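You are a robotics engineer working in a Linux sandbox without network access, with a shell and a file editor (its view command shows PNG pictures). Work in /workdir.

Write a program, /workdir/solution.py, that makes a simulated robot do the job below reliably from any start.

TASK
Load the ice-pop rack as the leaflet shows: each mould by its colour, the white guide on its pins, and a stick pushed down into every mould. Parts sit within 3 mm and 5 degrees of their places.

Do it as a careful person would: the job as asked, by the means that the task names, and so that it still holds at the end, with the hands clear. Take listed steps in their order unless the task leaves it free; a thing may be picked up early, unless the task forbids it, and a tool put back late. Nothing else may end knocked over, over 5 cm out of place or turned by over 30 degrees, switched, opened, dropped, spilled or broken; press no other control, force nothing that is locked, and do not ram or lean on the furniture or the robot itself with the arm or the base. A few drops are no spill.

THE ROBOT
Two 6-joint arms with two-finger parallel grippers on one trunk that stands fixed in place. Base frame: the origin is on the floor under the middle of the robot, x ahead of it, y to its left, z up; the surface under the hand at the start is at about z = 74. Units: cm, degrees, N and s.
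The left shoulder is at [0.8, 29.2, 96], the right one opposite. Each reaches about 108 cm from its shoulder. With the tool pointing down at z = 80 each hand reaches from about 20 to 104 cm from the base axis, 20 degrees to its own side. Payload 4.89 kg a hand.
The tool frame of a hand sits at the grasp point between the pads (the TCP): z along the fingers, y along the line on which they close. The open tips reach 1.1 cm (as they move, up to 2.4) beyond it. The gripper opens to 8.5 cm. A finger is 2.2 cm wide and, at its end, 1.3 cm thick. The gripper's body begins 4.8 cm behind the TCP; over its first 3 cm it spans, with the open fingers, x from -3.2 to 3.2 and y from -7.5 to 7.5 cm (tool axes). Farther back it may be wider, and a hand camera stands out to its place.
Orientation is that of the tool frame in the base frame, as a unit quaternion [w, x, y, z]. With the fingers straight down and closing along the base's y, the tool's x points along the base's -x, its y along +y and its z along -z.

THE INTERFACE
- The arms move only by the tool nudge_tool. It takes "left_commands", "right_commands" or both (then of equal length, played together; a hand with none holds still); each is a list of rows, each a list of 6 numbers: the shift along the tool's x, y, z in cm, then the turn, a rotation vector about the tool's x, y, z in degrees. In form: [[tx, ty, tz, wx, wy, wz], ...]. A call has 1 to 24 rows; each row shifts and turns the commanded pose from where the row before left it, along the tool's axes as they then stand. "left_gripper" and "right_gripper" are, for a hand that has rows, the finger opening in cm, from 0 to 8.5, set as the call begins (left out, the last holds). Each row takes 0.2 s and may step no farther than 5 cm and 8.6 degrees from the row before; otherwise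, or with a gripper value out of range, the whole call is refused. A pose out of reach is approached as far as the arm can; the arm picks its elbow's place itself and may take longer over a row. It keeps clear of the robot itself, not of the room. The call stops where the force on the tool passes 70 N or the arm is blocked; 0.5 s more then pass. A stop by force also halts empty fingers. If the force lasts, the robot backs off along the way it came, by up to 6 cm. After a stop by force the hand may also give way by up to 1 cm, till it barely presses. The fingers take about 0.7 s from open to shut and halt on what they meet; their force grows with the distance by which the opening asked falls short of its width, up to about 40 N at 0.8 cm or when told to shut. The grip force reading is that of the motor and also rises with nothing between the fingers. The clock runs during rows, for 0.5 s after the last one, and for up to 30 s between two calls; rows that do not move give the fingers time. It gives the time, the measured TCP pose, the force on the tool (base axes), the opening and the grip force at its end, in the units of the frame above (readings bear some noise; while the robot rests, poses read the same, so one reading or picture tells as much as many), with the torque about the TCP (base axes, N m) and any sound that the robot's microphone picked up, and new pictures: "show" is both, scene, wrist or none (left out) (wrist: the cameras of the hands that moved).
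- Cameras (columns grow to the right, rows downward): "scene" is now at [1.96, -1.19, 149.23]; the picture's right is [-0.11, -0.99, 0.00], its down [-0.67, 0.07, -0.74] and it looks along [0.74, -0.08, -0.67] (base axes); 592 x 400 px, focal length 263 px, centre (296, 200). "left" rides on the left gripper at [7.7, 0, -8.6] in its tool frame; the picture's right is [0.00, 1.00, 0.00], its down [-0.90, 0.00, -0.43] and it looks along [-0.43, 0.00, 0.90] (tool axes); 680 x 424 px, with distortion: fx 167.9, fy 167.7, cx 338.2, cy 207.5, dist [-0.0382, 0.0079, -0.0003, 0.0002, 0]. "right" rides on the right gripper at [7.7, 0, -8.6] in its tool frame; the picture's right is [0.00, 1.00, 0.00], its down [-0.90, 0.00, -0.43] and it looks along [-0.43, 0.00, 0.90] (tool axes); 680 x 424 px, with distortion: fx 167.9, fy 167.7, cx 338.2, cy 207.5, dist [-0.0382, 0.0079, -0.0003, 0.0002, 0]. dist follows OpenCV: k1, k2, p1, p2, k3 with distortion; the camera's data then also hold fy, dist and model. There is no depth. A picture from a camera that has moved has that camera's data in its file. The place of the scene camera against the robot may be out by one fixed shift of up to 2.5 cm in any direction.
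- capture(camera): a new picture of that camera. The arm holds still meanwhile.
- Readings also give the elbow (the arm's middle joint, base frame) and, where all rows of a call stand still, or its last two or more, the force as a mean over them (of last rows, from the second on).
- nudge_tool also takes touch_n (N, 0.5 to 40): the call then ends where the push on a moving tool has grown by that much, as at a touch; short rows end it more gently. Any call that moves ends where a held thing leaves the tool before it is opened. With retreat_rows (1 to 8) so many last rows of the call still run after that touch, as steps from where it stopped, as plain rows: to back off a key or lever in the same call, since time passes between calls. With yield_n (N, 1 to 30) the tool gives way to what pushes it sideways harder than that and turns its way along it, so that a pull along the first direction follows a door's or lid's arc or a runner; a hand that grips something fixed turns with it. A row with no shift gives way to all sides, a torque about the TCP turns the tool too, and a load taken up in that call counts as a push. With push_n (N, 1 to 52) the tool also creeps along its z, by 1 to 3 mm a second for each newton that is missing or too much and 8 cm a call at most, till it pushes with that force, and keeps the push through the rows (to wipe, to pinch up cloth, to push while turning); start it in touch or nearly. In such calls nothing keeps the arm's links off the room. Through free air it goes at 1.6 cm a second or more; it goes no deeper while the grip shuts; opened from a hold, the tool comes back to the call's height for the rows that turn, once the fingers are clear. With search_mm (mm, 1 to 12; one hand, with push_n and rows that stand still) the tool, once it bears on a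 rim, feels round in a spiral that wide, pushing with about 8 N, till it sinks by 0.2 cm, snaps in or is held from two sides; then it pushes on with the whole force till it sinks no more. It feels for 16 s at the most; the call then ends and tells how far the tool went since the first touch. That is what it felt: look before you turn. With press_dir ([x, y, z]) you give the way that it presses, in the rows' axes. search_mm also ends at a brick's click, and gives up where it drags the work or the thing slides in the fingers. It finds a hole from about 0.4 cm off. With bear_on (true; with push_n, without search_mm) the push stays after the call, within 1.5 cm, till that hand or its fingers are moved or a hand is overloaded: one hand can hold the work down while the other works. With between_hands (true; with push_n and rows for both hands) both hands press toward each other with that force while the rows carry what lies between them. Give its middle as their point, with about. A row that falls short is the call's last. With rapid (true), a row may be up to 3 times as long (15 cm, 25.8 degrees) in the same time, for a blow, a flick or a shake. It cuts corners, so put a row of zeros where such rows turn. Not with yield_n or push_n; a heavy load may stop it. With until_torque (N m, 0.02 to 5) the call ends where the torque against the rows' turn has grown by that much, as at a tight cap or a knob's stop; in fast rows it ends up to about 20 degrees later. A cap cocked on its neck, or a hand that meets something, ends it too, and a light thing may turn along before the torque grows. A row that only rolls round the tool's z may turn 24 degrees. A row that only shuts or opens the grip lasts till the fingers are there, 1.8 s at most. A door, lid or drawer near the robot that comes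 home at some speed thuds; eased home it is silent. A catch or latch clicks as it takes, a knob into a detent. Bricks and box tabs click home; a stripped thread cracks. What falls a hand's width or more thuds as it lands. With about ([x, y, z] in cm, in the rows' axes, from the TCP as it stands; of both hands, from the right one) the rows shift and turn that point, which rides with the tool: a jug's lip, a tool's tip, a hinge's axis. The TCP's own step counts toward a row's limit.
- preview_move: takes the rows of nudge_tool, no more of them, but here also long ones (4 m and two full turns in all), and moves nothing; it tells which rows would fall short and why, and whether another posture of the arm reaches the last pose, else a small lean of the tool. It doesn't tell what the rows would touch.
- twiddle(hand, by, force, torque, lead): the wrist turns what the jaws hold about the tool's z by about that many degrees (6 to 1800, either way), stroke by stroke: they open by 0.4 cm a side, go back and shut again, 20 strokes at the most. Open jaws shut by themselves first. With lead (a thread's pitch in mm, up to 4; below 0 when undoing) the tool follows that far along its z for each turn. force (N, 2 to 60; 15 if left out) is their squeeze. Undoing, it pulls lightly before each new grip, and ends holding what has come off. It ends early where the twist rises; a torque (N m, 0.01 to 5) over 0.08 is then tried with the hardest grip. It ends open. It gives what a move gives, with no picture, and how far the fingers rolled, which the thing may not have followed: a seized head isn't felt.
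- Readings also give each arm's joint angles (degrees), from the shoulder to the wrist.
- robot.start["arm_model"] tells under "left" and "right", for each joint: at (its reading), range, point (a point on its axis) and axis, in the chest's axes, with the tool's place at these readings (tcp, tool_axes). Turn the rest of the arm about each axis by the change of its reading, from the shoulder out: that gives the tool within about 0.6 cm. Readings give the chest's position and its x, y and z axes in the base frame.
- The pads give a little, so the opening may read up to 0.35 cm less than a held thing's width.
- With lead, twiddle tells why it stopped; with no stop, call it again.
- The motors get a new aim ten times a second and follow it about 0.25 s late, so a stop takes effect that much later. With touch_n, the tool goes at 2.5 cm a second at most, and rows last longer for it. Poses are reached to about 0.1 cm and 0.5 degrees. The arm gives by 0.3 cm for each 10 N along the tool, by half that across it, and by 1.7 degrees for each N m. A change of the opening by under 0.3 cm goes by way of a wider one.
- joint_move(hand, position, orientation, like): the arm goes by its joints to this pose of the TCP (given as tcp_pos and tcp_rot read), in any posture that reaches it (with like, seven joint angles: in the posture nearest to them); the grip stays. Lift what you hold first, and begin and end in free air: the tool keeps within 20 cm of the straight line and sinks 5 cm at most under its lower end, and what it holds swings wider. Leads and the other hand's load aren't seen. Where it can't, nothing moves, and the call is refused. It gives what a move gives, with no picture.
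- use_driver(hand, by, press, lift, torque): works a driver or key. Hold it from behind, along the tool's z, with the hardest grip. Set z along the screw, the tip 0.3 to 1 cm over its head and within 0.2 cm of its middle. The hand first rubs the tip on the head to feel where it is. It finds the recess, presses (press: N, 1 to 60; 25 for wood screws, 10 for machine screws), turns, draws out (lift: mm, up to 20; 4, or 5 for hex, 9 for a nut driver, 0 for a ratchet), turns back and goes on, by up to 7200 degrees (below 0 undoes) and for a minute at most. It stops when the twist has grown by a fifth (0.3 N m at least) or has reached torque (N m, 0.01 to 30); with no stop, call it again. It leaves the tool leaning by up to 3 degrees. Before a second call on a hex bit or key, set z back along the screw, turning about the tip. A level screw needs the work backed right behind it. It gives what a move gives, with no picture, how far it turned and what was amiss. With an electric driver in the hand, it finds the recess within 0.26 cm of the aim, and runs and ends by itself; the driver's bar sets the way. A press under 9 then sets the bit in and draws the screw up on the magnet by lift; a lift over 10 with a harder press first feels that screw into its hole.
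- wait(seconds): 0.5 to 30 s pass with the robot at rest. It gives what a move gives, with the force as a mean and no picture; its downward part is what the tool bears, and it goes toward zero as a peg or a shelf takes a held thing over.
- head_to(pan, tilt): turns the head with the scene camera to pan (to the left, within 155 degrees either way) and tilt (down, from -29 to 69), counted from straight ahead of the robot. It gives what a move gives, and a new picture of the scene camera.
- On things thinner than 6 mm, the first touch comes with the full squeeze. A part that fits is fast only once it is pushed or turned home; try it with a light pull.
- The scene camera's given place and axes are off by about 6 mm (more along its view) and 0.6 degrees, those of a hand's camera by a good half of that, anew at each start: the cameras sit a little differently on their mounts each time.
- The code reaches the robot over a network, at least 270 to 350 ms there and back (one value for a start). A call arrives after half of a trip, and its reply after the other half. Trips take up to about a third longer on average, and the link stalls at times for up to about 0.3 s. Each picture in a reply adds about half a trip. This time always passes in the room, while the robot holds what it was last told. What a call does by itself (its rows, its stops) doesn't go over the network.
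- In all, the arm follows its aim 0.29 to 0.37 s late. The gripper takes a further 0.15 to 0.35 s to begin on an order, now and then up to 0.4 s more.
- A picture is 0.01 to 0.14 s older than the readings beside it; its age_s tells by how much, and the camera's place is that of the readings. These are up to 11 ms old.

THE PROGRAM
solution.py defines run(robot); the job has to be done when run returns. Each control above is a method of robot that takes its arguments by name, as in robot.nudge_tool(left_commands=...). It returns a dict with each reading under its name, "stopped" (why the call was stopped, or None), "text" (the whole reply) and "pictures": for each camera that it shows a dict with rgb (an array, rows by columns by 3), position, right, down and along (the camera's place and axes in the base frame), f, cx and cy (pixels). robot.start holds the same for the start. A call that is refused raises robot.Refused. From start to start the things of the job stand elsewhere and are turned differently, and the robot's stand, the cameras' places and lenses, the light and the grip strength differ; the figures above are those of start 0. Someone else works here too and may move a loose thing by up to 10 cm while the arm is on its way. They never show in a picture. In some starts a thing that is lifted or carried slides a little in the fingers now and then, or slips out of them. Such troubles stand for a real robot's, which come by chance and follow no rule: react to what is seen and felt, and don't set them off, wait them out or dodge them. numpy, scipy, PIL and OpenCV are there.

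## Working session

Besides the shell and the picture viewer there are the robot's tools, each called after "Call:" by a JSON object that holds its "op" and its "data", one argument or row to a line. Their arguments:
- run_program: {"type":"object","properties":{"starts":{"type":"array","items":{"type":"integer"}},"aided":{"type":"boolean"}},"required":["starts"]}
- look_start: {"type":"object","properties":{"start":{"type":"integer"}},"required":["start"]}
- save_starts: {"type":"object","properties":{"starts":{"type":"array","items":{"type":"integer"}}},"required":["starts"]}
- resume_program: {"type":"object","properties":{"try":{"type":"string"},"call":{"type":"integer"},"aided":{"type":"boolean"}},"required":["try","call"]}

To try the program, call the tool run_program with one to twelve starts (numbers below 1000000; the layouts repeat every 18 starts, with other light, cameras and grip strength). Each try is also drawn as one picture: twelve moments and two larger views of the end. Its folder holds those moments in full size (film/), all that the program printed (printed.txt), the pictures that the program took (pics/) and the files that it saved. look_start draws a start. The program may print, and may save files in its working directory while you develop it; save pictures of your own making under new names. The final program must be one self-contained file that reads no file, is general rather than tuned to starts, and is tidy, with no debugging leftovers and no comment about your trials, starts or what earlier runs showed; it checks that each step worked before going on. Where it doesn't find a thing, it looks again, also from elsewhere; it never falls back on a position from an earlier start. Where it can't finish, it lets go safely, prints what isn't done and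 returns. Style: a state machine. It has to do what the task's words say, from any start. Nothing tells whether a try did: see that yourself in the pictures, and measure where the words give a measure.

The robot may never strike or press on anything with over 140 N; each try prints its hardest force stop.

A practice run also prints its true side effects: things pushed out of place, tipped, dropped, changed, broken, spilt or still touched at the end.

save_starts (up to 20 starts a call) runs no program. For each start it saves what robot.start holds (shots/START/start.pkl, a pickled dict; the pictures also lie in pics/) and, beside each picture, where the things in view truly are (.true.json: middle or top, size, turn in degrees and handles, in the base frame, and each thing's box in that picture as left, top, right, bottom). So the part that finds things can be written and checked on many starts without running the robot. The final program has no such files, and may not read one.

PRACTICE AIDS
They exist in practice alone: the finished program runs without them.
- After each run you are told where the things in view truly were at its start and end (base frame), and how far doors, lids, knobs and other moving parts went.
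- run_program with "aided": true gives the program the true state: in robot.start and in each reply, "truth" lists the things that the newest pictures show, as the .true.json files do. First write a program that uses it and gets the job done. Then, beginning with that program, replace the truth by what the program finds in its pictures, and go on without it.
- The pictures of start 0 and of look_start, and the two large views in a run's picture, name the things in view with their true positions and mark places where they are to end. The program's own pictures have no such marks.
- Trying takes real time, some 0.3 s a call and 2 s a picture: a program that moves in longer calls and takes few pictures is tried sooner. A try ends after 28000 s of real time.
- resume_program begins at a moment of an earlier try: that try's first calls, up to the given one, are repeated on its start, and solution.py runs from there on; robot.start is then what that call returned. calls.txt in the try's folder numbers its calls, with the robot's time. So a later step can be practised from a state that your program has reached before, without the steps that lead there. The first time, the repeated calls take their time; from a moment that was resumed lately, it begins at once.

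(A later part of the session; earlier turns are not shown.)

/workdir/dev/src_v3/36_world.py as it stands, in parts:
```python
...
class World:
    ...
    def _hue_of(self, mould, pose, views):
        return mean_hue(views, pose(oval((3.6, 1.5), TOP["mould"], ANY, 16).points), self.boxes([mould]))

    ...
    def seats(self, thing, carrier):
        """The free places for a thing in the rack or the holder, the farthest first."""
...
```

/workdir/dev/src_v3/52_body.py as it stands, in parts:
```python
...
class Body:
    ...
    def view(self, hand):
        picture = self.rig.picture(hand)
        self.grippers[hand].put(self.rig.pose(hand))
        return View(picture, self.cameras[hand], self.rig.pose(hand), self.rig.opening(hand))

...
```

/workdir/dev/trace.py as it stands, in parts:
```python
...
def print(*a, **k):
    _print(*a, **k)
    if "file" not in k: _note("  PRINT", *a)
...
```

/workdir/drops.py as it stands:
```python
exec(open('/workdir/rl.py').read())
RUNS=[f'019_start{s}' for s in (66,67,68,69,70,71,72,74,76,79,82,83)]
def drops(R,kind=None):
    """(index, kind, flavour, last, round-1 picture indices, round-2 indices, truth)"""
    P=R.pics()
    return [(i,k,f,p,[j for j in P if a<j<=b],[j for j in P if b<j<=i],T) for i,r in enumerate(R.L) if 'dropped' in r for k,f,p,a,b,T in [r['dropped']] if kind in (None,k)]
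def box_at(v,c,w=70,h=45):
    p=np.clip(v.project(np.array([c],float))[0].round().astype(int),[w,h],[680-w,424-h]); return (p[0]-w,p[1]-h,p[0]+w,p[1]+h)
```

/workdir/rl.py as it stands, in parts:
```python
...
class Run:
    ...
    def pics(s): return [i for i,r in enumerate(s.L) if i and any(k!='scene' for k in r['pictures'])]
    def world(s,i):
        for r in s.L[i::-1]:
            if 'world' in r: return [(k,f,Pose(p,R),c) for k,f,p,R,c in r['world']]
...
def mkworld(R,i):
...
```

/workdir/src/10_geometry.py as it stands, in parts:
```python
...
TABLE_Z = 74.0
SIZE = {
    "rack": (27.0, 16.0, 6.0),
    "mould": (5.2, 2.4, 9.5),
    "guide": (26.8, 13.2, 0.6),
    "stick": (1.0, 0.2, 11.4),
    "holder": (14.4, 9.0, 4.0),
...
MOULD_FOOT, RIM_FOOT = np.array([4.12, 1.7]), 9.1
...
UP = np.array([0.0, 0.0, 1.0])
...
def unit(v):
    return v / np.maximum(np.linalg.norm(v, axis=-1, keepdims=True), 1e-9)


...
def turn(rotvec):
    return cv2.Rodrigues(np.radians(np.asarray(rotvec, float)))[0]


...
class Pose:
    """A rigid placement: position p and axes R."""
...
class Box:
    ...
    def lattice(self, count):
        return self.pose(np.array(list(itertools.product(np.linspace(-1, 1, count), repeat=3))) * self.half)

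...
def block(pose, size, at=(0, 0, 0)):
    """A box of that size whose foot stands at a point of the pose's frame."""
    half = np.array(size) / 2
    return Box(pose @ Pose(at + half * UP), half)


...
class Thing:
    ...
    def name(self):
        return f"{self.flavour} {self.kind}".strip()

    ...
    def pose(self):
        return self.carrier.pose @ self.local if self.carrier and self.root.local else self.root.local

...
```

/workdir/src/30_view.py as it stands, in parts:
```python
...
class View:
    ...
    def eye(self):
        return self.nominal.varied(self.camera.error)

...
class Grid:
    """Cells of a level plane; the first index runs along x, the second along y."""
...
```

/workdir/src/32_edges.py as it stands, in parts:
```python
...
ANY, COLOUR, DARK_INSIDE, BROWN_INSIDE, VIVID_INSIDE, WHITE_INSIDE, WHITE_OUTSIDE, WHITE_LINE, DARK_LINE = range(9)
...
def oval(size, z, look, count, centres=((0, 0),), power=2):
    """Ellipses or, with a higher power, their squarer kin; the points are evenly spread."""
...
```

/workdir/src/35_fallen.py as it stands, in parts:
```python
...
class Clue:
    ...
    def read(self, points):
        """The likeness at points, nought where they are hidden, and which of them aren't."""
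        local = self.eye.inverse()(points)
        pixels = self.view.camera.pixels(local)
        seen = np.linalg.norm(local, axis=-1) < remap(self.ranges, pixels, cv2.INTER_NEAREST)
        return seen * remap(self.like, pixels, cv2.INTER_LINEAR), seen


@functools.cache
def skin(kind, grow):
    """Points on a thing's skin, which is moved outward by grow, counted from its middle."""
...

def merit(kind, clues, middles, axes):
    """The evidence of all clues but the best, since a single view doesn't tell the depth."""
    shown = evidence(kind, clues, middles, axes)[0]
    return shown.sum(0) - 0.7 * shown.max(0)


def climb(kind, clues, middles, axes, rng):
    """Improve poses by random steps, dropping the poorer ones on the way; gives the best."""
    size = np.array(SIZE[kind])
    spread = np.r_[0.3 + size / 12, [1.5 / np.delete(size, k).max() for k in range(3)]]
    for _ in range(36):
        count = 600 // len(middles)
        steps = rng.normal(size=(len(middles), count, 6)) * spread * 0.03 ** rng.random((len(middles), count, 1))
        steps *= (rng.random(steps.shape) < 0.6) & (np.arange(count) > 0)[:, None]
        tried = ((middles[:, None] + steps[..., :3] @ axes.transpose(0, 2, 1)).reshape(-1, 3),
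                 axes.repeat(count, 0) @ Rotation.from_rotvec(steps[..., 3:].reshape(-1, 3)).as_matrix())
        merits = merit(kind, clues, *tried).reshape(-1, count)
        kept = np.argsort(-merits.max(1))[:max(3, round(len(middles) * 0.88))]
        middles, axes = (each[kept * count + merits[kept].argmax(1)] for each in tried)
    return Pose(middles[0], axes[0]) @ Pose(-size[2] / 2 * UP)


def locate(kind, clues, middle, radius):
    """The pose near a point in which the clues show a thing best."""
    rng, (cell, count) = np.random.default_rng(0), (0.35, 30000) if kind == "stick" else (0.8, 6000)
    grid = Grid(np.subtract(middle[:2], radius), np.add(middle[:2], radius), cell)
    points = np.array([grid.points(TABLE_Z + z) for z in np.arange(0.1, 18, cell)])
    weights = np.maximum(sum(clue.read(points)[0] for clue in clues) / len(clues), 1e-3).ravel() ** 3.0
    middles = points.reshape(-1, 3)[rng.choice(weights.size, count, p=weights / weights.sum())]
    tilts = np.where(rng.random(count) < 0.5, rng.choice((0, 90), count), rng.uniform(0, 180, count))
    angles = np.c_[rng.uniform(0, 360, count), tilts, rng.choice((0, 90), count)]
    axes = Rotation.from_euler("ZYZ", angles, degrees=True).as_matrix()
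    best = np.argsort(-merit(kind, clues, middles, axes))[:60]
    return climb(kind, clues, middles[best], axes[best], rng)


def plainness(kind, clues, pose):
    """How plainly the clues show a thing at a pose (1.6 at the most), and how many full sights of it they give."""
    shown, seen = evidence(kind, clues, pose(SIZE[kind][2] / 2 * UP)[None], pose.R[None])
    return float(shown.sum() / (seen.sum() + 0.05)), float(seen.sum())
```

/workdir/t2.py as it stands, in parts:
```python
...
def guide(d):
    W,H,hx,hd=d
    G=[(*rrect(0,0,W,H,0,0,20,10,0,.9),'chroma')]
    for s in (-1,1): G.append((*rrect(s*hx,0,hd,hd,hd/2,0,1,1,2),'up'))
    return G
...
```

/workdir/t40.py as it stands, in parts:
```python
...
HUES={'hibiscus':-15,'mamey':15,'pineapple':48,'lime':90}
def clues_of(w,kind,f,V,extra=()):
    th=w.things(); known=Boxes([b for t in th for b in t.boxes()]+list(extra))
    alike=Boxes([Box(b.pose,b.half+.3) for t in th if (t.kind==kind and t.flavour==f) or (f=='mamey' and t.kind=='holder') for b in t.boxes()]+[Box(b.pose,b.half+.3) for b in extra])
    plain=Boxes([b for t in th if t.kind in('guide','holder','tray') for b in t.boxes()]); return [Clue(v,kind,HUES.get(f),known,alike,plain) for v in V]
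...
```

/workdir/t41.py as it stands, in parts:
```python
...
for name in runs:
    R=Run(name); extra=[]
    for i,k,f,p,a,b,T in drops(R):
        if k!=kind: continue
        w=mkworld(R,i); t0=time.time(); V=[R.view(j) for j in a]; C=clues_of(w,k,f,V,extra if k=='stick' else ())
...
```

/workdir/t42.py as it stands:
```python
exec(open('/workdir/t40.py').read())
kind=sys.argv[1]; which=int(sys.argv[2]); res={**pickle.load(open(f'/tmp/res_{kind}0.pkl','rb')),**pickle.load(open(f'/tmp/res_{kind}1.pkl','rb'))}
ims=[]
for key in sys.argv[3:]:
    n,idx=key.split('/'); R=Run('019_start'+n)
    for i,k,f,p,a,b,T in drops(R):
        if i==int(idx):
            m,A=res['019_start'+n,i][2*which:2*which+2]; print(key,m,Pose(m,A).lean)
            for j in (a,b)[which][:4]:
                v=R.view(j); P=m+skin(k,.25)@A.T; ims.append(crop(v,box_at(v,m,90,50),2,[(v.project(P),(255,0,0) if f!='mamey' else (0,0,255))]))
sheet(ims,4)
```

```bash
cd /workdir && export OMP_NUM_THREADS=1 OPENBLAS_NUM_THREADS=1; (python3 t41.py mould 0 > /tmp/m0 2>&1 & python3 t41.py mould 1 > /tmp/m1 2>&1; wait); cat /tmp/m0 /tmp/m1
```

```text
66   39 mame r1 0.79/2.7 e 1.0 | r2 0.48/7.9 e [1.5 0.3 4.3] lean 32/7 xz 0.06
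66  208 hibi r1 0.57/2.3 e 2.0 | r2 0.45/4.0 e [-0.1  0.2  0.5] lean 177/0 xz -0.02
66  504 pine r1 0.68/3.8 e 0.6 | r2 0.66/7.8 e [ 0.  -0.1  0.1] lean 94/89 xz -0.00
68   53 lime r1 0.31/2.8 e 0.2 | r2 0.28/5.8 e [ 0.1 -0.1 -0.1] lean 92/89 xz -0.09
68   94 mame r1 0.81/4.0 e 0.8 | r2 0.84/7.9 e [-0.1  0.2  0.4] lean 89/89 xz 0.23
68  117 hibi r1 0.50/3.7 e 1.0 | r2 0.57/7.5 e [ 0.1 -0.1  0.6] lean 175/0 xz 0.06
68  128 pine r1 0.78/4.0 e 0.8 | r2 0.73/7.1 e [-0.2  0.1  0.8] lean 6/0 xz 0.07
70   37 mame r1 0.58/4.0 e 4.1 | r2 0.81/5.3 e [0.2 0.1 1. ] lean 179/0 xz -0.00
70  415 mame r1 0.80/4.0 e 0.9 | r2 0.82/8.0 e [-0.1  0.2  0.9] lean 5/0 xz -0.06
70  455 lime r1 0.62/2.3 e 1.6 | r2 0.47/5.3 e [0.1 0.1 1.2] lean 171/5 xz -0.06
70  516 hibi r1 0.87/2.9 e 0.4 | r2 0.82/6.9 e [ 0.1  0.1 -0.3] lean 88/89 xz 0.07
70  652 pine r1 0.68/3.7 e 0.2 | r2 0.73/7.8 e [-0.1  0.   0.6] lean 178/0 xz -0.03
72   39 mame r1 0.83/2.7 e 1.1 | r2 0.79/5.3 e [-0.3  0.1  1.2] lean 175/0 xz -0.07
72  199 mame r1 0.80/4.0 e 0.3 | r2 0.85/8.0 e [-0.  -0.2 -0.3] lean 83/88 xz -0.99
72  227 lime r1 0.76/2.2 e 2.0 | r2 0.52/5.3 e [-0.1  0.3  1. ] lean 177/0 xz -0.01
72  267 hibi r1 0.72/2.7 e 1.0 | r2 0.72/4.8 e [-0.1  0.2  0.6] lean 172/0 xz 0.10
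72  305 pine r1 0.49/3.9 e 0.7 | r2 0.64/8.0 e [-1.3 -0.1  0.7] lean 86/89 xz -0.99
76   70 lime r1 0.83/3.6 e 0.3 | r2 0.90/7.2 e [0. 0. 0.] lean 93/89 xz -0.17
76   86 mame r1 0.57/3.9 e 81.6 | truth [15.6, 13.3, 5.7]
76  159 pine r1 0.81/4.0 e 0.9 | r2 0.82/8.0 e [-0.5  0.1  0.6] lean 96/89 xz -0.29
82   35 lime r1 0.84/2.0 e 1.2 | r2 0.63/5.3 e [-0.2  0.   1. ] lean 170/8 xz 0.01
82  440 lime r1 0.71/3.7 e 2.6 | r2 0.66/7.7 e [-0.1  0.1 -0.1] lean 86/89 xz 0.15
82  495 hibi r1 0.77/2.7 e 0.7 | r2 0.76/5.3 e [0.2 0.2 0.7] lean 177/0 xz -0.05
5.197768688201904
67   37 mame r1 0.77/4.0 e 0.7 | r2 0.80/8.0 e [0.2 0.  0.4] lean 89/89 xz 0.04
67  477 mame r1 0.81/4.0 e 23.6 | r2 0.79/5.8 e [ 0.5  0.2 -0.2] lean 95/89 xz -0.12
67  500 lime r1 0.58/2.3 e 1.9 | r2 0.60/4.0 e [-0.1 -0.3  0.8] lean 4/0 xz 0.02
67  878 lime r1 0.84/1.0 e 25.1 | r2 -0.03/2.1 e [-5.   1.6 -1.4] lean 5/60 xz 0.01
67  918 hibi r1 0.58/3.6 e 1.2 | r2 0.62/7.4 e [-0.2  0.3 -0.1] lean 140/60 xz -0.03
67 1016 hibi r1 0.56/3.8 e 2.2 | r2 0.61/7.9 e [-0.2 -0.3 -0.3] lean 29/34 xz -0.04
69   29 mame r1 0.60/4.0 e 114.4 | truth [-28.5, 28.5, 1.1]
69   87 lime r1 0.31/0.1 e 22.8 | r2 0.01/4.0 e [-0.2  0.4  0.8] lean 6/3 xz 0.05
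69  178 pine r1 0.66/4.0 e 0.9 | r2 0.62/7.7 e [-0.4 -0.5 -0.3] lean 94/89 xz -1.00
71   34 mame r1 0.70/3.8 e 2.4 | r2 0.70/6.9 e [ 1.5  0.  -0.3] lean 113/72 xz -0.88
71   89 lime r1 -0.03/4.0 e 2.0 | r2 0.00/0.0 e [-19.   -4.1  18.8] lean 106/89 xz 0.23
71  121 hibi r1 0.13/4.0 e 2.1 | r2 0.06/8.0 e [-0.1 -0.3  2.8] lean 171/0 xz -0.14
74   57 mame r1 0.89/4.0 e 0.5 | r2 0.85/8.0 e [-0.3  0.4  0.2] lean 98/89 xz 0.03
74  381 lime r1 0.78/4.0 e 0.2 | r2 0.83/8.0 e [-0.  -0.   0.3] lean 90/89 xz 0.15
74  419 hibi r1 0.59/3.4 e 3.5 | r2 0.48/7.1 e [ 0.   1.1 -0.1] lean 153/37 xz -0.02
74  445 hibi r1 0.54/4.0 e 16.6 | r2 0.75/3.6 e [0.1 0.4 0.7] lean 164/19 xz 0.12
79   35 lime r1 0.48/4.0 e 0.4 | r2 0.36/8.0 e [-0.2  0.3 -0. ] lean 90/89 xz -0.04
79  271 mame r1 0.84/2.7 e 1.1 | r2 0.78/5.3 e [-0.2  0.3  1. ] lean 166/15 xz 0.03
79  293 mame r1 0.83/4.0 e 0.4 | r2 0.79/8.0 e [-0.   3.6  1. ] lean 111/89 xz -0.06
79  669 lime r1 0.28/1.5 e 12.8 | r2 0.19/5.1 e [-9.1 -6.9  2. ] lean 95/0 xz -0.94
79  900 hibi r1 0.49/4.0 e 0.8 | r2 0.40/6.7 e [-1.1  0.4 -0.3] lean 98/89 xz -0.99
79  910 hibi r1 0.55/4.0 e 4.6 | r2 0.53/8.0 e [-0.2 -1.4  2.5] lean 17/0 xz -0.17
79  922 pine r1 0.10/2.4 e 15.6 | r2 -0.18/8.0 e [-1.4  0.7  6.1] lean 9/0 xz 0.11
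83   83 mame r1 0.77/3.6 e 1.0 | r2 0.83/7.3 e [-0.2  0.2  0.4] lean 88/88 xz 0.59
83  124 pine r1 0.68/3.7 e 2.6 | r2 0.67/7.3 e [0.8 0.2 0.1] lean 86/88 xz -0.99
83  178 pine r1 0.50/2.7 e 27.6 | r2 0.64/3.7 e [-0.  -0.7  0.6] lean 168/0 xz -0.11
6.650571823120117
```

```bash
cd /workdir && python3 - <<'EOF'
s=open('src/35_fallen.py').read()
a=s.index('@functools.cache\ndef skin'); b=s.index('def merit')
s=s[:a]+'''CORNERS = {kind: block(Pose(), SIZE[kind]).lattice(2) for kind in ("stick", "guide")}
CORNERS["mould"] = (oval(MOULD_FOOT, 0, ANY, 16, power=4) + oval(SIZE["mould"], RIM_FOOT, ANY, 16, power=4)).points
RIM_BAND = oval(SIZE["mould"], 9.4, ANY, 12, power=4)


def contour(corners, eyes, count=40):
    """For each eye, evenly spread points on a convex thing's outline, and their outward sides."""
    ahead = unit(eyes)
    across = unit(np.cross(ahead, (0.5, 0.9, 0.1)))
    plane = np.stack([across, np.cross(ahead, across)], 2)
    flat = corners @ plane / (np.linalg.norm(eyes, axis=1)[:, None] - ahead @ corners.T)[..., None]
    bearings = np.linspace(0, 2 * np.pi, 25)
    hull = corners[(flat @ [np.cos(bearings), np.sin(bearings)]).argmax(1)]
    sides = np.diff(hull, axis=1)
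    lengths = np.linalg.norm(sides @ plane, axis=2)
    ends = lengths.cumsum(1)
    spots = ends[:, -1:] * (np.arange(count) + 0.5) / count
    index = np.arange(len(eyes))[:, None], (spots[..., None] > ends[:, None]).sum(2)
    points = hull[:, 1:][index] - sides[index] * ((ends[index] - spots) / lengths[index])[..., None]
    return points, unit(np.cross(sides[index], eyes[:, None] - points))


def evidence(kind, clues, middles, axes):
    """For each clue and pose: how much of the thing's outline shows there, and how much of it should."""
    half, shown, seen = SIZE[kind][2] / 2 * UP, [], []
    for clue in clues:
        eyes = ((clue.eye.p - middles)[:, None] @ axes)[:, 0]
        points, outward = contour(CORNERS[kind] - half, eyes)
        probes = [points - 0.25 * outward, points + 0.25 * outward, points * (0.4, 0.4, 0.8)]
        (inner, visible), (outer, _), (core, _) = (clue.read(middles[:, None] + p @ axes.transpose(0, 2, 1)) for p in probes)
        shown.append((0.65 * inner + (0.35 * core - 0.6 * outer) * visible).mean(1))
        seen.append(visible.mean(1))
        if kind == "mould":
            rim, visible = clue.read(middles[:, None] + (RIM_BAND.points - half) @ axes.transpose(0, 2, 1))
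            shown[-1] -= 0.4 * (np.maximum(rim, 0) * (eyes @ RIM_BAND.outward.T > 0)).mean(1)
    return np.array(shown), np.array(seen)


'''+s[b:]
open('src/35_fallen.py','w').write(s)
s=open('t40.py').read()
s=s.replace("def clues_of","""def set_hues(R):
    i=next(i for i,r in enumerate(R.L) if 'world' in r); w=mkworld(R,i); V=[R.view(j) for j in R.pics() if j<=i]
    for f in HUES: HUES[f]=np.mean([w._hue_of(m,m.pose,V) for m in w.moulds if m.flavour==f])
def clues_of""")
open('t40.py','w').write(s)
s=open('t41.py').read()
s=s.replace("extra=[]\n","extra=[]\n    if kind=='mould': set_hues(R); print(np.round(list(HUES.values())))\n")
open('t41.py','w').write(s)
s=open('t42.py').read()
s=s.replace("P=m+skin(k,.25)@A.T;","P=m+contour(CORNERS[k]-SIZE[k][2]/2*UP,((v.eye.p-m)@A)[None])[0][0]@A.T;")
open('t42.py','w').write(s)
EOF
export OMP_NUM_THREADS=1 OPENBLAS_NUM_THREADS=1; (python3 t41.py mould 0 > /tmp/m0 2>&1 & python3 t41.py mould 1 > /tmp/m1 2>&1; wait); cat /tmp/m0 /tmp/m1
```

```text
Still running in the background as job /tmp/bash_jobs.1000/cba6014c2b71 (pid 7164).
```

```bash
cat /tmp/m0 /tmp/m1
```

```text
[-5. 17. 54. 76.]
66   39 mame r1 1.23/2.3 e 0.2 | r2 1.13/4.8 e [-0.  -0.2  0.1] lean 3/7 xz -0.00
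66  208 hibi r1 0.98/3.0 e 2.5 | r2 1.10/5.2 e [-0.1  0.1  0.1] lean 2/0 xz -0.04
66  504 pine r1 1.19/3.6 e 0.5 | r2 1.16/7.5 e [ 0. -0. -0.] lean 91/89 xz -0.09
[-8. 16. 47. 77.]
68   53 lime r1 1.47/2.9 e 0.0 | r2 1.48/5.8 e [-0.  0. -0.] lean 91/89 xz 0.05
68   94 mame r1 1.32/3.9 e 0.3 | r2 1.37/7.8 e [0.1 0.2 0.1] lean 90/89 xz 0.11
68  117 hibi r1 1.04/3.3 e 0.2 | r2 1.15/7.1 e [ 0.1 -0.1  0.1] lean 1/0 xz -0.01
68  128 pine r1 1.29/4.0 e 0.0 | r2 1.20/7.2 e [-0.   0.1 -0. ] lean 1/0 xz -0.01
[-8. 14. 47. 78.]
70   37 mame r1 0.76/3.6 e 2.7 | r2 1.18/5.0 e [ 0.1 -0.   0.1] lean 2/0 xz 0.02
70  415 mame r1 1.39/4.0 e 0.1 | r2 1.41/8.0 e [-0.   0.1  0.1] lean 1/0 xz 0.01
70  455 lime r1 1.15/2.2 e 0.1 | r2 1.11/5.1 e [ 0.1 -0.5 -0. ] lean 1/5 xz -0.02
70  516 hibi r1 1.41/2.9 e 0.2 | r2 1.35/6.9 e [ 0.2  0.  -0.1] lean 90/89 xz -0.00
70  652 pine r1 1.30/3.4 e 0.1 | r2 1.28/7.4 e [-0.  0.  0.] lean 1/0 xz 0.01
[-10.  16.  50.  80.]
72   39 mame r1 0.76/3.6 e 2.7 | r2 1.23/5.0 e [-0.1 -0.2  0.2] lean 2/0 xz -0.00
72  199 mame r1 1.39/4.0 e 0.3 | r2 1.39/8.0 e [-0.2 -0.1  0.1] lean 90/88 xz -1.00
72  227 lime r1 1.13/2.2 e 0.3 | r2 1.15/5.1 e [-0.1  0.1  0. ] lean 3/0 xz 0.04
72  267 hibi r1 1.02/2.7 e 0.3 | r2 0.97/5.1 e [ 0.1 -0.2  0.2] lean 3/0 xz -0.03
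72  305 pine r1 1.17/4.0 e 0.2 | r2 1.00/7.8 e [-0.3  0.4 -0.1] lean 106/89 xz -0.07
[-11.  15.  52.  84.]
76   70 lime r1 1.48/3.6 e 0.1 | r2 1.52/7.2 e [ 0. -0.  0.] lean 91/89 xz -0.05
76   86 mame r1 0.58/3.5 e 84.8 | truth [15.6, 13.3, 5.7]
76  159 pine r1 1.32/4.0 e 0.5 | r2 1.33/8.0 e [-0.3  0.   0.4] lean 98/89 xz -0.21
[-8. 16. 47. 77.]
82   35 lime r1 1.17/2.0 e 0.8 | r2 1.12/4.9 e [0.  0.1 0.1] lean 9/8 xz -0.02
82  440 lime r1 1.42/3.7 e 0.3 | r2 1.49/7.7 e [-0.2  0.1  0. ] lean 93/89 xz 0.01
82  495 hibi r1 0.88/2.6 e 0.6 | r2 1.02/5.6 e [ 0.6 -0.   0.1] lean 8/0 xz -0.14
8.10142731666565
[-5. 17. 48. 75.]
67   37 mame r1 1.19/3.9 e 0.6 | r2 1.23/7.9 e [0.3 0.4 0.3] lean 103/89 xz -0.08
67  477 mame r1 1.49/4.0 e 23.7 | r2 1.30/5.2 e [0.1 0.2 0.1] lean 88/89 xz 0.11
67  500 lime r1 1.18/2.2 e 0.2 | r2 1.09/5.0 e [ 0.  -0.   0.1] lean 1/0 xz -0.01
67  878 lime r1 1.01/3.8 e 0.2 | r2 1.09/7.8 e [-0.2 -0.   0.1] lean 60/60 xz -0.86
67  918 hibi r1 1.18/4.0 e 0.1 | r2 1.21/8.0 e [-0.1 -0.   0. ] lean 62/60 xz 0.02
67 1016 hibi r1 0.97/3.7 e 0.2 | r2 1.06/7.7 e [-0.1 -0.1 -0.1] lean 32/34 xz 0.01
[-6. 16. 49. 76.]
69   29 mame r1 0.69/4.0 e 113.9 | truth [-28.5, 28.5, 1.1]
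69   87 lime r1 1.05/2.2 e 0.2 | r2 1.07/5.0 e [-0.  -0.1  0.1] lean 2/3 xz 0.02
69  178 pine r1 1.05/3.6 e 0.7 | r2 1.00/7.5 e [-0.6 -0.3  0.5] lean 112/89 xz -0.11
[-3. 17. 49. 74.]
71   34 mame r1 0.95/3.6 e 1.1 | r2 1.19/7.4 e [0.  0.7 0.4] lean 123/72 xz -0.05
71   89 lime r1 1.41/4.0 e 0.3 | r2 1.43/8.0 e [-0.2 -0.1  0.1] lean 88/89 xz -0.09
71  121 hibi r1 0.74/4.0 e 0.4 | r2 0.66/8.0 e [ 0.1 -0.2  0.1] lean 3/0 xz -0.01
[-8. 17. 50. 81.]
74   57 mame r1 1.51/4.0 e 0.3 | r2 1.48/8.0 e [-0.1  0.2  0.2] lean 89/89 xz 0.13
74  381 lime r1 1.43/4.0 e 0.3 | r2 1.45/8.0 e [-0.1 -0.1  0.2] lean 91/89 xz -0.02
74  419 hibi r1 1.07/4.0 e 0.3 | r2 1.14/8.0 e [-0.1  0.2  0.1] lean 36/37 xz 0.06
74  445 hibi r1 0.59/4.0 e 16.3 | r2 1.04/4.0 e [0.1 0.4 0. ] lean 15/19 xz -0.14
[-5. 16. 47. 77.]
79   35 lime r1 1.46/4.0 e 0.1 | r2 1.45/8.0 e [-0.1  0.1 -0. ] lean 90/89 xz -0.07
79  271 mame r1 1.33/2.8 e 0.3 | r2 1.30/5.0 e [-0.   0.   0.3] lean 17/15 xz -0.06
79  293 mame r1 1.25/4.0 e 0.1 | r2 1.23/8.0 e [-0.   0.1  0. ] lean 90/89 xz -0.03
79  669 lime r1 1.43/2.7 e 12.6 | r2 0.90/8.0 e [ 0.2 -0.3  0. ] lean 4/0 xz -0.04
79  900 hibi r1 1.12/4.0 e 0.1 | r2 1.13/8.0 e [-0.  -0.  -0.1] lean 89/89 xz -0.04
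79  910 hibi r1 1.26/4.0 e 6.0 | r2 1.30/8.0 e [1.2 0.8 5.8] lean 93/0 xz -0.02
79  922 pine r1 0.10/2.5 e 15.3 | r2 0.06/4.6 e [-0.3  0.6 -0. ] lean 174/0 xz 0.04
[-5. 17. 48. 74.]
83   83 mame r1 1.39/3.4 e 0.4 | r2 1.42/7.0 e [-0.1  0.1  0.3] lean 89/88 xz -0.65
```

```bash
cd /workdir; sleep 45; tail -3 /tmp/m1; python3 t42.py mould 1 72/305 76/159 67/37 69/178 71/34 71/121 79/922
```

```text
83  124 pine r1 1.23/3.1 e 0.2 | r2 1.17/6.2 e [ 0.1  0.2 -0.1] lean 91/88 xz -0.82
83  178 pine r1 1.06/2.1 e 1.6 | r2 0.87/4.3 e [ 0.6  0.2 -0.3] lean 8/0 xz -0.13
9.45274829864502
72/305 [77.81 12.62 78.23] 105.65446337166313
76/159 [103.41  20.44  75.51] 97.50075574497204
67/37 [71.69 -9.06 81.39] 103.08501193169785
69/178 [ 63.92 -31.42  75.56] 111.95853925929757
71/34 [81.04  6.12 80.08] 123.14361325218663
71/121 [68.78  6.02 78.83] 2.7427461026611897
79/922 [63.1  11.26 79.15] 173.8031110825585
```

View /tmp/a.png

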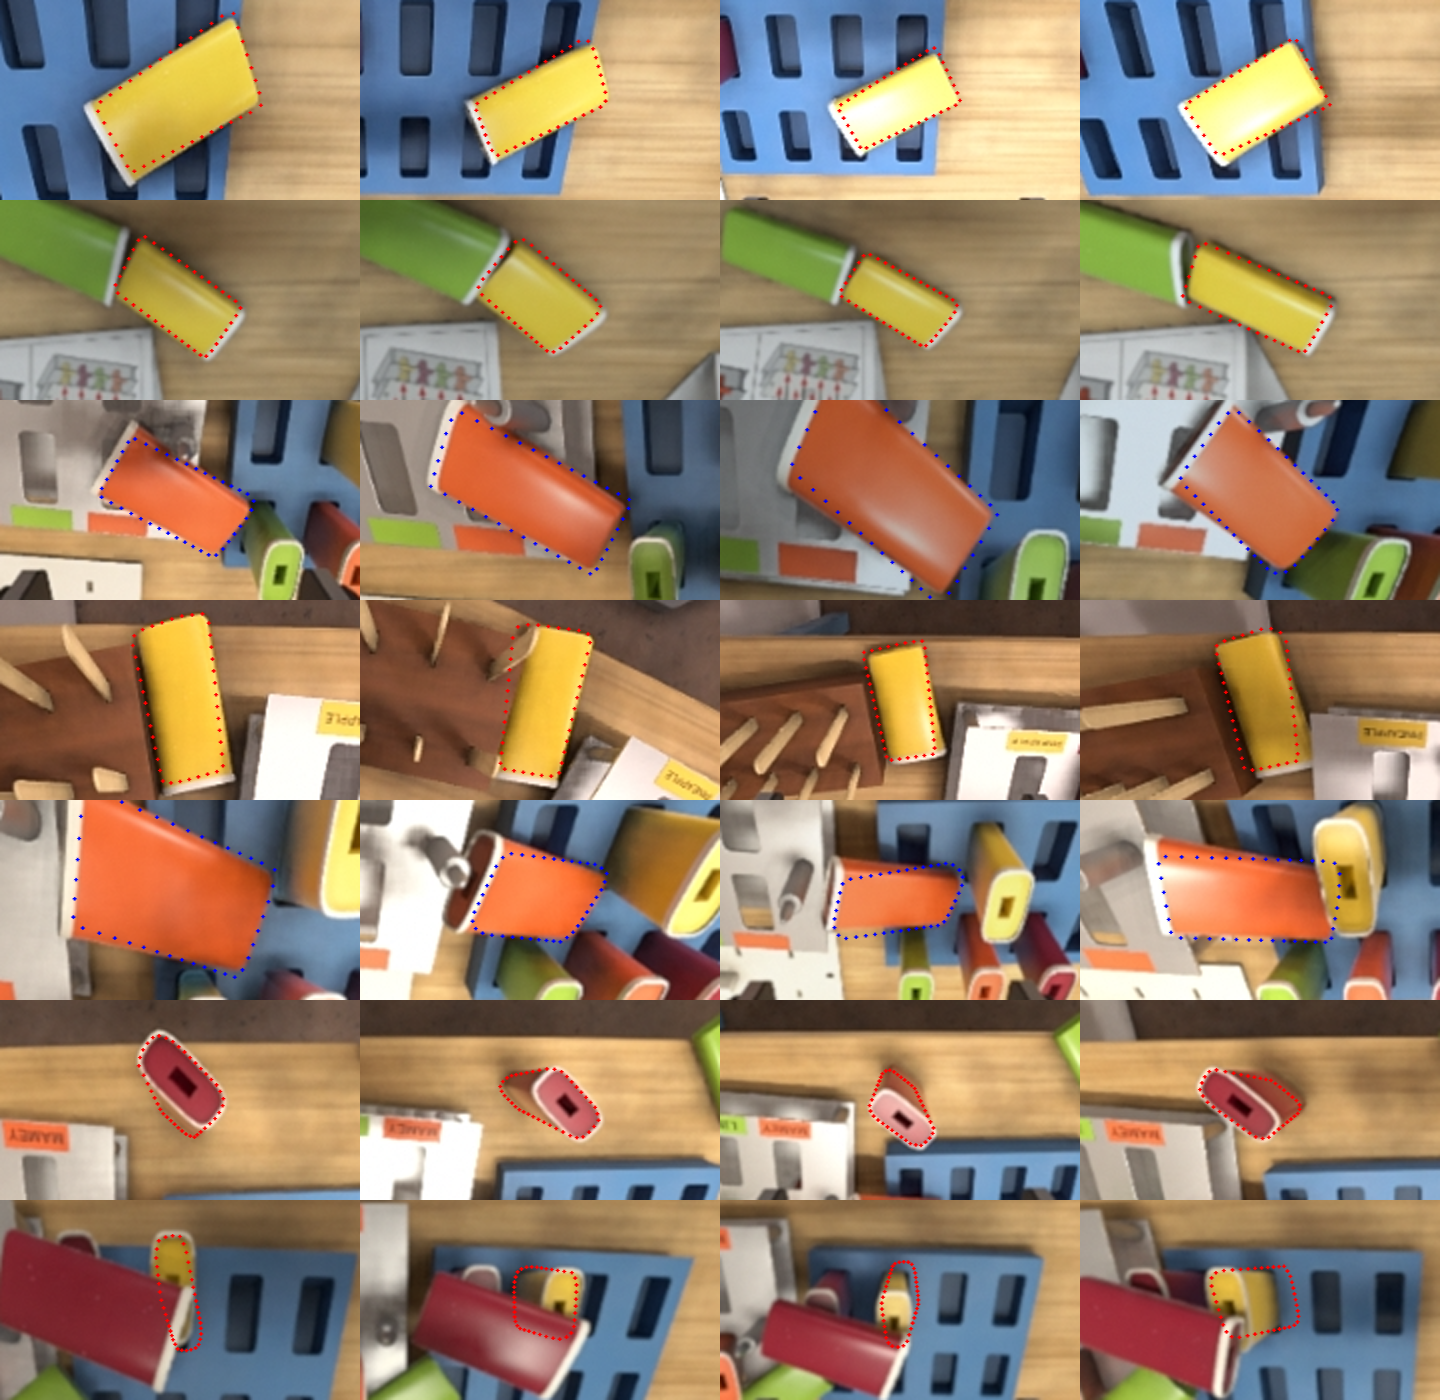

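```bash
cd /workdir && python3 - <<'EOF'
s=open('src/35_fallen.py').read()
a=s.index('def climb'); b=s.index('def plainness')
s=s[:a]+'''def climb(kind, clues, middles, axes, rng):
    """Improve poses by random steps, dropping the poorer ones on the way; gives the best one."""
    size = np.array(SIZE[kind])
    spread = np.r_[0.3 + size / 12, [1.5 / np.delete(size, k).max() for k in range(3)]]
    for left in np.geomspace(len(middles), 1, 30).round().astype(int):
        count = 400 // len(middles)
        steps = rng.normal(size=(len(middles), count, 6)) * spread * 0.03 ** rng.random((len(middles), count, 1))
        steps *= (rng.random(steps.shape) < 0.6) & (np.arange(count) > 0)[:, None]
        tried = ((middles[:, None] + steps[..., :3] @ axes.transpose(0, 2, 1)).reshape(-1, 3),
                 axes.repeat(count, 0) @ Rotation.from_rotvec(steps[..., 3:].reshape(-1, 3)).as_matrix())
        merits = merit(kind, clues, *tried).reshape(-1, count)
        kept = np.argsort(-merits.max(1))[:left]
        middles, axes = (each[kept * count + merits[kept].argmax(1)] for each in tried)
    return middles[0], axes[0]


def laid(headings, leans, rolls):
    return Rotation.from_euler("ZYZ", np.c_[headings, leans, rolls], degrees=True).as_matrix()


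def locate(kind, clues, middle, radius):
    """The pose near a point in which the clues show a thing best."""
    rng, (cell, count) = np.random.default_rng(0), (0.35, 30000) if kind == "stick" else (0.8, 6000)
    grid = Grid(np.subtract(middle[:2], radius), np.add(middle[:2], radius), cell)
    points = np.array([grid.points(TABLE_Z + z) for z in np.arange(0.1, 18, cell)])
    weights = np.maximum(sum(clue.read(points)[0] for clue in clues) / len(clues), 1e-3).ravel() ** 3.0
    middles = points.reshape(-1, 3)[rng.choice(weights.size, count, p=weights / weights.sum())]
    leans = np.where(rng.random(count) < 0.5, rng.choice((0, 90), count), rng.uniform(0, 180, count))
    axes = laid(rng.uniform(0, 360, count), leans, rng.choice((0, 90, 90), count))
    best = np.argsort(-merit(kind, clues, middles, axes))[:60]
    middle, axes = climb(kind, clues, middles[best], axes[best], rng)
    heading = math.degrees(math.atan2(axes[1, 2], axes[0, 2]))
    others = np.array(list(itertools.product((heading, heading + 180), (45, 70, 90, 120), (0, 90))))
    axes = np.vstack([[axes, axes @ turn([180, 0, 0])], laid(*others.T)])
    middle, axes = climb(kind, clues, np.tile(middle, (len(axes), 1)), axes, rng)
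    return Pose(middle, axes) @ Pose(-SIZE[kind][2] / 2 * UP)


'''+s[b:]
open('src/35_fallen.py','w').write(s)
s=open('t41.py').read()
s=s.replace("if k!=kind: continue","if k!=kind or (len(sys.argv)>3 and f'{name[-2:]}/{i}' not in sys.argv[3:]): continue").replace("if kind=='mould': set_hues(R); print(np.round(list(HUES.values())))","if kind=='mould': set_hues(R)")
open('t41.py','w').write(s)
EOF
K="72/305 76/159 67/37 69/178 71/34 83/83 83/124 67/878 68/94 74/445 82/495 72/199"
export OMP_NUM_THREADS=1 OPENBLAS_NUM_THREADS=1; (python3 t41.py mould 0 $K > /tmp/m0 2>&1 & python3 t41.py mould 1 $K > /tmp/m1 2>&1; wait); cat /tmp/m0 /tmp/m1
```

```text
68   94 mame r1 1.32/3.9 e 0.3 | r2 1.37/7.8 e [0.1 0.2 0.1] lean 90/89 xz 0.08
72  199 mame r1 1.39/4.0 e 0.3 | r2 1.39/8.0 e [-0.2 -0.1  0.1] lean 90/88 xz -1.00
72  305 pine r1 1.17/4.0 e 0.2 | r2 1.24/8.0 e [-0.1  0.1 -0. ] lean 92/89 xz 0.03
76  159 pine r1 1.32/4.0 e 0.5 | r2 1.33/8.0 e [-0.3  0.   0.4] lean 97/89 xz -0.22
82  495 hibi r1 0.97/2.4 e 0.8 | r2 1.02/5.6 e [ 0.6 -0.   0.1] lean 8/0 xz -0.14
10.648500442504883
67   37 mame r1 1.19/3.9 e 0.6 | r2 1.26/7.8 e [0.  0.1 0.2] lean 89/89 xz 0.08
67  878 lime r1 1.01/3.8 e 0.2 | r2 1.09/7.8 e [-0.2 -0.   0.1] lean 59/60 xz -0.86
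69  178 pine r1 1.05/3.5 e 0.7 | r2 0.98/7.7 e [-0.5 -0.3  0.7] lean 112/89 xz -0.15
71   34 mame r1 1.13/3.5 e 0.9 | r2 1.19/7.4 e [0.  0.7 0.4] lean 124/72 xz -0.05
74  445 hibi r1 0.66/4.0 e 16.7 | r2 1.05/4.0 e [0.  0.4 0.1] lean 15/19 xz -0.15
83   83 mame r1 1.41/3.4 e 0.4 | r2 1.41/6.9 e [-0.1  0.1  0.2] lean 90/88 xz 0.62
83  124 pine r1 1.21/3.2 e 0.2 | r2 1.16/6.2 e [ 0.1  0.3 -0.2] lean 93/88 xz -0.81
8.306538581848145
```

```bash
cd /workdir; export OMP_NUM_THREADS=1 OPENBLAS_NUM_THREADS=1; (python3 t41.py stick 0 > /tmp/s0 2>&1 & python3 t41.py stick 1 > /tmp/s1 2>&1; wait); cat /tmp/s0 /tmp/s1
```

```text
Still running in the background as job /tmp/bash_jobs.1000/f17199016186 (pid 7250).
```

```bash
cat /tmp/s0 /tmp/s1; ps aux | grep t41 | head
```

```text
66  535  r1 0.60/3.7 | truth []
66  566  r1 0.95/3.4 e 3.1 | r2 0.98/7.4 e [-0.1 -0.9  3. ] lean 20/2
66  584  r1 0.80/3.3 e 15.4 | r2 0.97/6.3 e [-0.1  0.1  0.1] lean 90/90
66  597  r1 0.58/3.6 e 5.4 | r2 0.62/7.5 e [-0.9 -4.5  2.9] lean 19/1
66  637  r1 1.28/4.0 e 0.1 | r2 1.23/8.0 e [ 0.  -0.  -0.1] lean 89/90
68  248  r1 1.07/3.2 e 0.3 | r2 1.07/6.7 e [ 0.2 -0.   0.1] lean 114/114
68  281  r1 0.37/3.6 e 97.8 | truth [50.8, -36.2, 0.1]
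68  322  r1 1.46/3.5 e 9.2 | r2 1.46/5.9 e [-7.5  2.8  4.5] lean 88/1
68  427  r1 1.54/3.4 e 0.1 | r2 1.54/7.2 e [ 0.1  0.1 -0.1] lean 91/91
70  689  r1 0.85/2.5 e 1.5 | r2 1.05/5.9 e [ 0.  -0.2 -0. ] lean 97/93
70  725  r1 0.90/2.6 e 0.3 | r2 0.91/4.4 e [ 0.3 -0.1 -0. ] lean 88/90
70  761  r1 0.93/3.1 e 0.1 | r2 0.95/6.4 e [ 0.1  0.1 -0. ] lean 53/53
70  793  r1 0.89/4.0 | truth []
76  198  r1 1.44/3.9 e 0.1 | r2 1.48/7.8 e [ 0.1  0.1 -0. ] lean 90/90
76  236  r1 1.17/2.0 e 0.7 | r2 1.17/6.0 e [-0.   0.1  0.1] lean 89/90
76  273  r1 1.26/3.9 e 0.2 | r2 1.17/7.8 e [ 0.1 -0.  -0.1] lean 91/90
76  311  r1 1.19/2.7 e 0.1 | r2 1.15/6.7 e [0.  0.1 0.1] lean 91/90
82  568  r1 1.44/3.9 e 0.1 | r2 1.49/7.8 e [-0.  0.  0.] lean 90/90
82  607  r1 0.89/2.1 e 1.9 | r2 1.04/5.1 e [-0.1  0.   0. ] lean 89/90
82  643  r1 1.20/4.0 e 0.2 | r2 1.20/7.6 e [0.  0.1 0. ] lean 92/90
82  738  r1 0.88/3.6 e 0.1 | r2 1.02/7.5 e [-0.  0.  0.] lean 88/90
16.96692705154419
69  219  r1 1.21/4.0 e 0.2 | r2 1.27/8.0 e [0.1 0.1 0.1] lean 89/90
69  256  r1 0.53/2.5 e 2.4 | r2 0.54/5.4 e [0.  0.1 0.2] lean 94/95
69  294  r1 0.74/2.6 e 0.1 | r2 0.78/5.8 e [ 0.1 -0.1 -0. ] lean 78/78
69  334  r1 0.67/3.5 | truth []
71  196  r1 1.08/4.0 e 0.1 | r2 1.07/8.0 e [-0.1 -0.1  0.1] lean 90/90
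71  233  r1 0.79/3.4 e 0.4 | r2 0.65/8.0 e [ 0.3 -1.  -0.1] lean 90/89
71  277  r1 1.12/4.0 e 0.2 | r2 1.09/7.9 e [-0.1 -0.1  0.2] lean 91/90
71  318  r1 1.20/3.2 e 18.5 | r2 0.27/4.0 e [-6.1  2.8  4.7] lean 88/0
74  510  r1 1.12/3.4 e 0.1 | r2 1.14/6.8 e [0. 0. 0.] lean 90/90
74  546  r1 0.70/2.0 e 38.9 | r2 0.50/3.2 e [-0.2 -0.  -0. ] lean 88/90
74  659  r1 1.45/3.9 e 0.1 | r2 1.46/7.9 e [-0.   0.1 -0. ] lean 90/90
74  760  r1 1.09/2.0 e 0.1 | r2 1.14/6.0 e [-0.1  0.   0.1] lean 89/90
74  938  r1 0.74/3.0 e 6.2 | r2 0.72/6.3 e [-4.4 -1.6 -4. ] lean 87/43
74 1116  r1 0.77/3.9 | truth []
79  984  r1 0.63/3.8 e 0.2 | r2 0.71/7.5 e [-0.   0.2  0.1] lean 20/20
79 1019  r1 0.81/2.0 e 83.4 | truth [76.4, -27.6, 0.1]
79 1034  r1 0.47/3.0 e 31.1 | r2 0.19/6.7 e [ 5.   9.3 -6.4] lean 89/2
79 1071  r1 1.14/2.0 e 90.8 | truth [23.9, 13.2, 0.1]
79 1120  r1 0.47/2.4 e 19.9 | r2 0.24/5.0 e [-8.6 -2.4  9.2] lean 48/1
83  214  r1 1.38/3.5 e 0.1 | r2 1.35/7.5 e [ 0. -0. -0.] lean 90/90
83  251  r1 1.03/3.9 e 0.1 | r2 1.04/7.9 e [ 0. -0.  0.] lean 93/92
83  284  r1 0.77/2.0 | truth []
agent     7372  0.0  0.0   4320  2640 ?        S    15:22   0:00 grep t41
```

```bash
cd /workdir; cat > t43.py <<'EOF'
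exec(open('/workdir/t40.py').read())
def test(R,i,V,tag):
    w=mkworld(R,i); out=[]
    W=R.world(i); n=sum(k=='stick' for k,*_ in W); w.sticks=w.sticks[:n]
    for car in (w.rack,w.holder):
        if car is w.rack and w.guide.carrier is None: continue
        sticks=w.sticks; w.sticks=[]; C=clues_of(w,'stick','',V); seats=w.seats(sticks[0],car); w.sticks=sticks; row=[]
        for s in seats:
            there=any(np.linalg.norm(t.pose.p-s.pose.p)<1 for t in sticks)
            p,n=plainness('stick',C,s.pose); row.append(f"{'+' if there else '_'}{p:5.2f}/{n:.1f}")
        print(tag,car.kind[:4],' '.join(row))
for s in (54,55,56,58,59,60,62,63,65):
    R=Run(f'018_start{s}'); P=R.pics()[-4:]; test(R,P[-1],[R.view(j) for j in P],s)
for name,idx in (('66',566),('66',584),('68',322),('71',233),('76',236),('79',1034),('83',251)):
    R=Run('019_start'+name)
    for i,k,f,p,a,b,T in drops(R):
        if i==idx: test(R,i,[R.view(j) for j in a],name)
EOF
python3 t43.py
```

```text
54 rack + 1.08/1.8 + 1.35/1.7 + 1.38/1.6 + 0.90/1.8 + 1.26/1.5 + 1.45/1.5 + 1.42/1.5 + 1.35/1.3
54 hold _-0.37/2.4 _-0.39/2.6 _-0.39/2.7 _-0.38/2.6 _-0.34/2.1 _-0.37/2.2 _-0.40/2.4 _-0.41/2.4
55 rack + 0.87/1.8 + 1.10/1.6 + 1.08/1.8 + 1.06/1.8 + 1.00/1.8 + 1.12/1.7 + 1.14/1.4 + 1.12/1.1
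55 hold _-0.34/2.2 _-0.37/2.4 _-0.36/2.6 _-0.37/2.8 _-0.33/1.9 _-0.37/2.1 _-0.38/2.3 _-0.39/2.4
56 rack + 1.11/1.8 + 1.33/1.7 + 1.28/1.6 + 1.03/1.8 + 1.29/1.4 + 1.38/1.6 + 1.34/1.6 + 1.29/1.6
56 hold _-0.38/2.8 _-0.43/2.8 _-0.40/2.4 _-0.36/2.2 _-0.37/2.5 _-0.38/2.6 _-0.39/2.8 _-0.39/2.3
58 rack + 0.83/1.8 + 0.89/1.7 + 0.96/1.6 + 0.92/1.8 + 1.00/1.4 + 1.02/1.4 + 1.07/1.4 + 1.02/1.2
58 hold _-0.34/2.8 _-0.35/2.8 _-0.41/2.8 _-0.37/2.6 _-0.35/2.5 _-0.37/2.5 _-0.33/2.5 _-0.37/2.6
59 rack + 0.98/1.8 + 1.02/1.6 + 0.96/1.8 + 0.73/1.8 + 0.96/1.4 + 0.95/1.6 + 1.04/1.7 + 0.82/1.6
59 hold _-0.33/2.1 _-0.35/2.1 _-0.37/2.2 _-0.36/2.8 _-0.33/2.8 _-0.38/2.7 _-0.40/2.3 _-0.39/2.2
60 rack + 1.06/1.8 + 1.33/1.6 + 1.21/1.8 + 1.09/1.8 + 1.03/1.8 + 1.32/1.8 + 1.26/1.6 + 1.24/1.4
60 hold _-0.36/2.6 _-0.37/2.1 _-0.39/2.1 _-0.40/2.4 _-0.33/2.7 _-0.38/2.8 _-0.42/2.8 _-0.40/2.5
62 rack + 1.10/1.8 + 1.18/1.7 + 1.15/1.8 + 1.05/1.8 + 1.14/1.5 + 1.32/1.6 + 1.29/1.6 + 1.18/1.6
62 hold _-0.37/2.8 _-0.41/2.8 _-0.39/2.4 _-0.37/2.4 _-0.34/2.6 _-0.36/2.7 _-0.39/2.8 _-0.40/2.5
63 rack + 1.20/1.8 + 1.40/1.6 + 1.36/1.6 + 1.04/1.8 + 1.31/1.4 + 1.44/1.4 + 1.46/1.5 + 1.21/1.6
63 hold _-0.37/2.1 _-0.39/2.1 _-0.40/2.1 _-0.37/2.8 _-0.39/2.7 _-0.46/2.8 _-0.40/2.3 _-0.40/2.4
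65 rack + 1.37/0.9 + 1.14/1.1 + 1.37/0.7 + 1.40/0.4 + 0.00/0.0 + 0.00/0.0 _ 0.00/0.0 _ 0.00/0.0
65 hold _-0.37/2.9 _-0.37/2.8 _-0.37/2.8 _ 0.04/2.9 _-0.43/2.9 _-0.39/2.8 _-0.20/2.8 _-0.08/2.8
66 rack + 0.88/1.3 _-0.30/0.8 _-0.34/0.5 _-0.28/0.9 _-0.34/1.2 _-0.22/1.3 _-0.31/0.9 _-0.25/0.8
66 hold + 0.16/2.8 _-0.33/1.9 + 0.63/2.1 + 0.32/2.8 _-0.36/2.8 _ 0.89/2.4 + 0.94/2.8 + 0.27/2.8
66 rack + 1.04/0.9 _-0.24/1.3 _-0.18/1.2 _-0.14/1.3 _-0.36/1.5 _-0.27/1.4 _-0.34/1.3 _-0.19/1.1
66 hold + 0.40/2.8 _-0.29/2.8 _-0.25/2.8 + 0.31/2.8 _-0.45/2.5 _ 0.82/2.5 + 1.00/2.3 + 0.82/2.1
68 rack + 0.99/1.7 + 0.09/1.8 _-0.34/1.1 _-0.37/1.8 _-0.38/1.9 _-0.43/1.8 _-0.21/1.8 _-0.39/1.8
68 hold _-0.45/2.8 + 0.95/2.8 _-0.47/2.7 _-0.46/2.5 + 0.67/1.9 + 1.08/2.0 _-0.44/2.0 _-0.39/2.1
71 rack + 1.03/1.8 _-0.11/1.8 _-0.27/1.7 _-0.30/1.4 _ 0.00/0.9 _-0.01/1.0 _-0.10/1.2 _-0.23/1.2
71 hold + 0.53/2.8 + 0.79/2.8 _-0.38/2.8 _-0.34/2.8 + 0.63/2.8 + 0.92/2.7 _-0.08/2.9 + 1.05/2.8
76 rack + 1.34/1.8 _-0.38/1.8 _-0.39/1.6 _-0.39/1.5 _-0.29/1.1 _-0.43/1.1 _-0.43/1.0 _-0.37/1.0
76 hold + 0.58/2.6 + 0.92/2.8 _-0.29/2.8 _-0.39/2.7 + 0.77/2.4 + 0.98/2.6 + 1.12/2.8 _-0.25/2.8
79 rack + 0.77/1.8 _-0.38/1.6 _-0.39/1.5 _-0.39/1.4 _-0.36/0.9 _-0.38/0.9 _-0.37/0.9 _-0.32/0.8
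79 hold + 0.92/2.8 + 0.78/2.8 _-0.34/2.8 _-0.32/2.5 + 1.01/2.3 + 1.02/2.5 _-0.09/2.8 _ 0.77/2.8
83 rack + 1.08/1.8 _-0.16/1.9 _-0.31/1.6 _-0.33/1.4 _-0.35/0.9 _ 0.65/1.0 _-0.25/0.9 _-0.37/0.8
83 hold + 0.25/2.7 _-0.36/2.6 + 0.21/2.1 +-0.01/2.1 + 0.82/2.8 _-0.35/2.9 _-0.46/2.8 + 0.45/2.1
```

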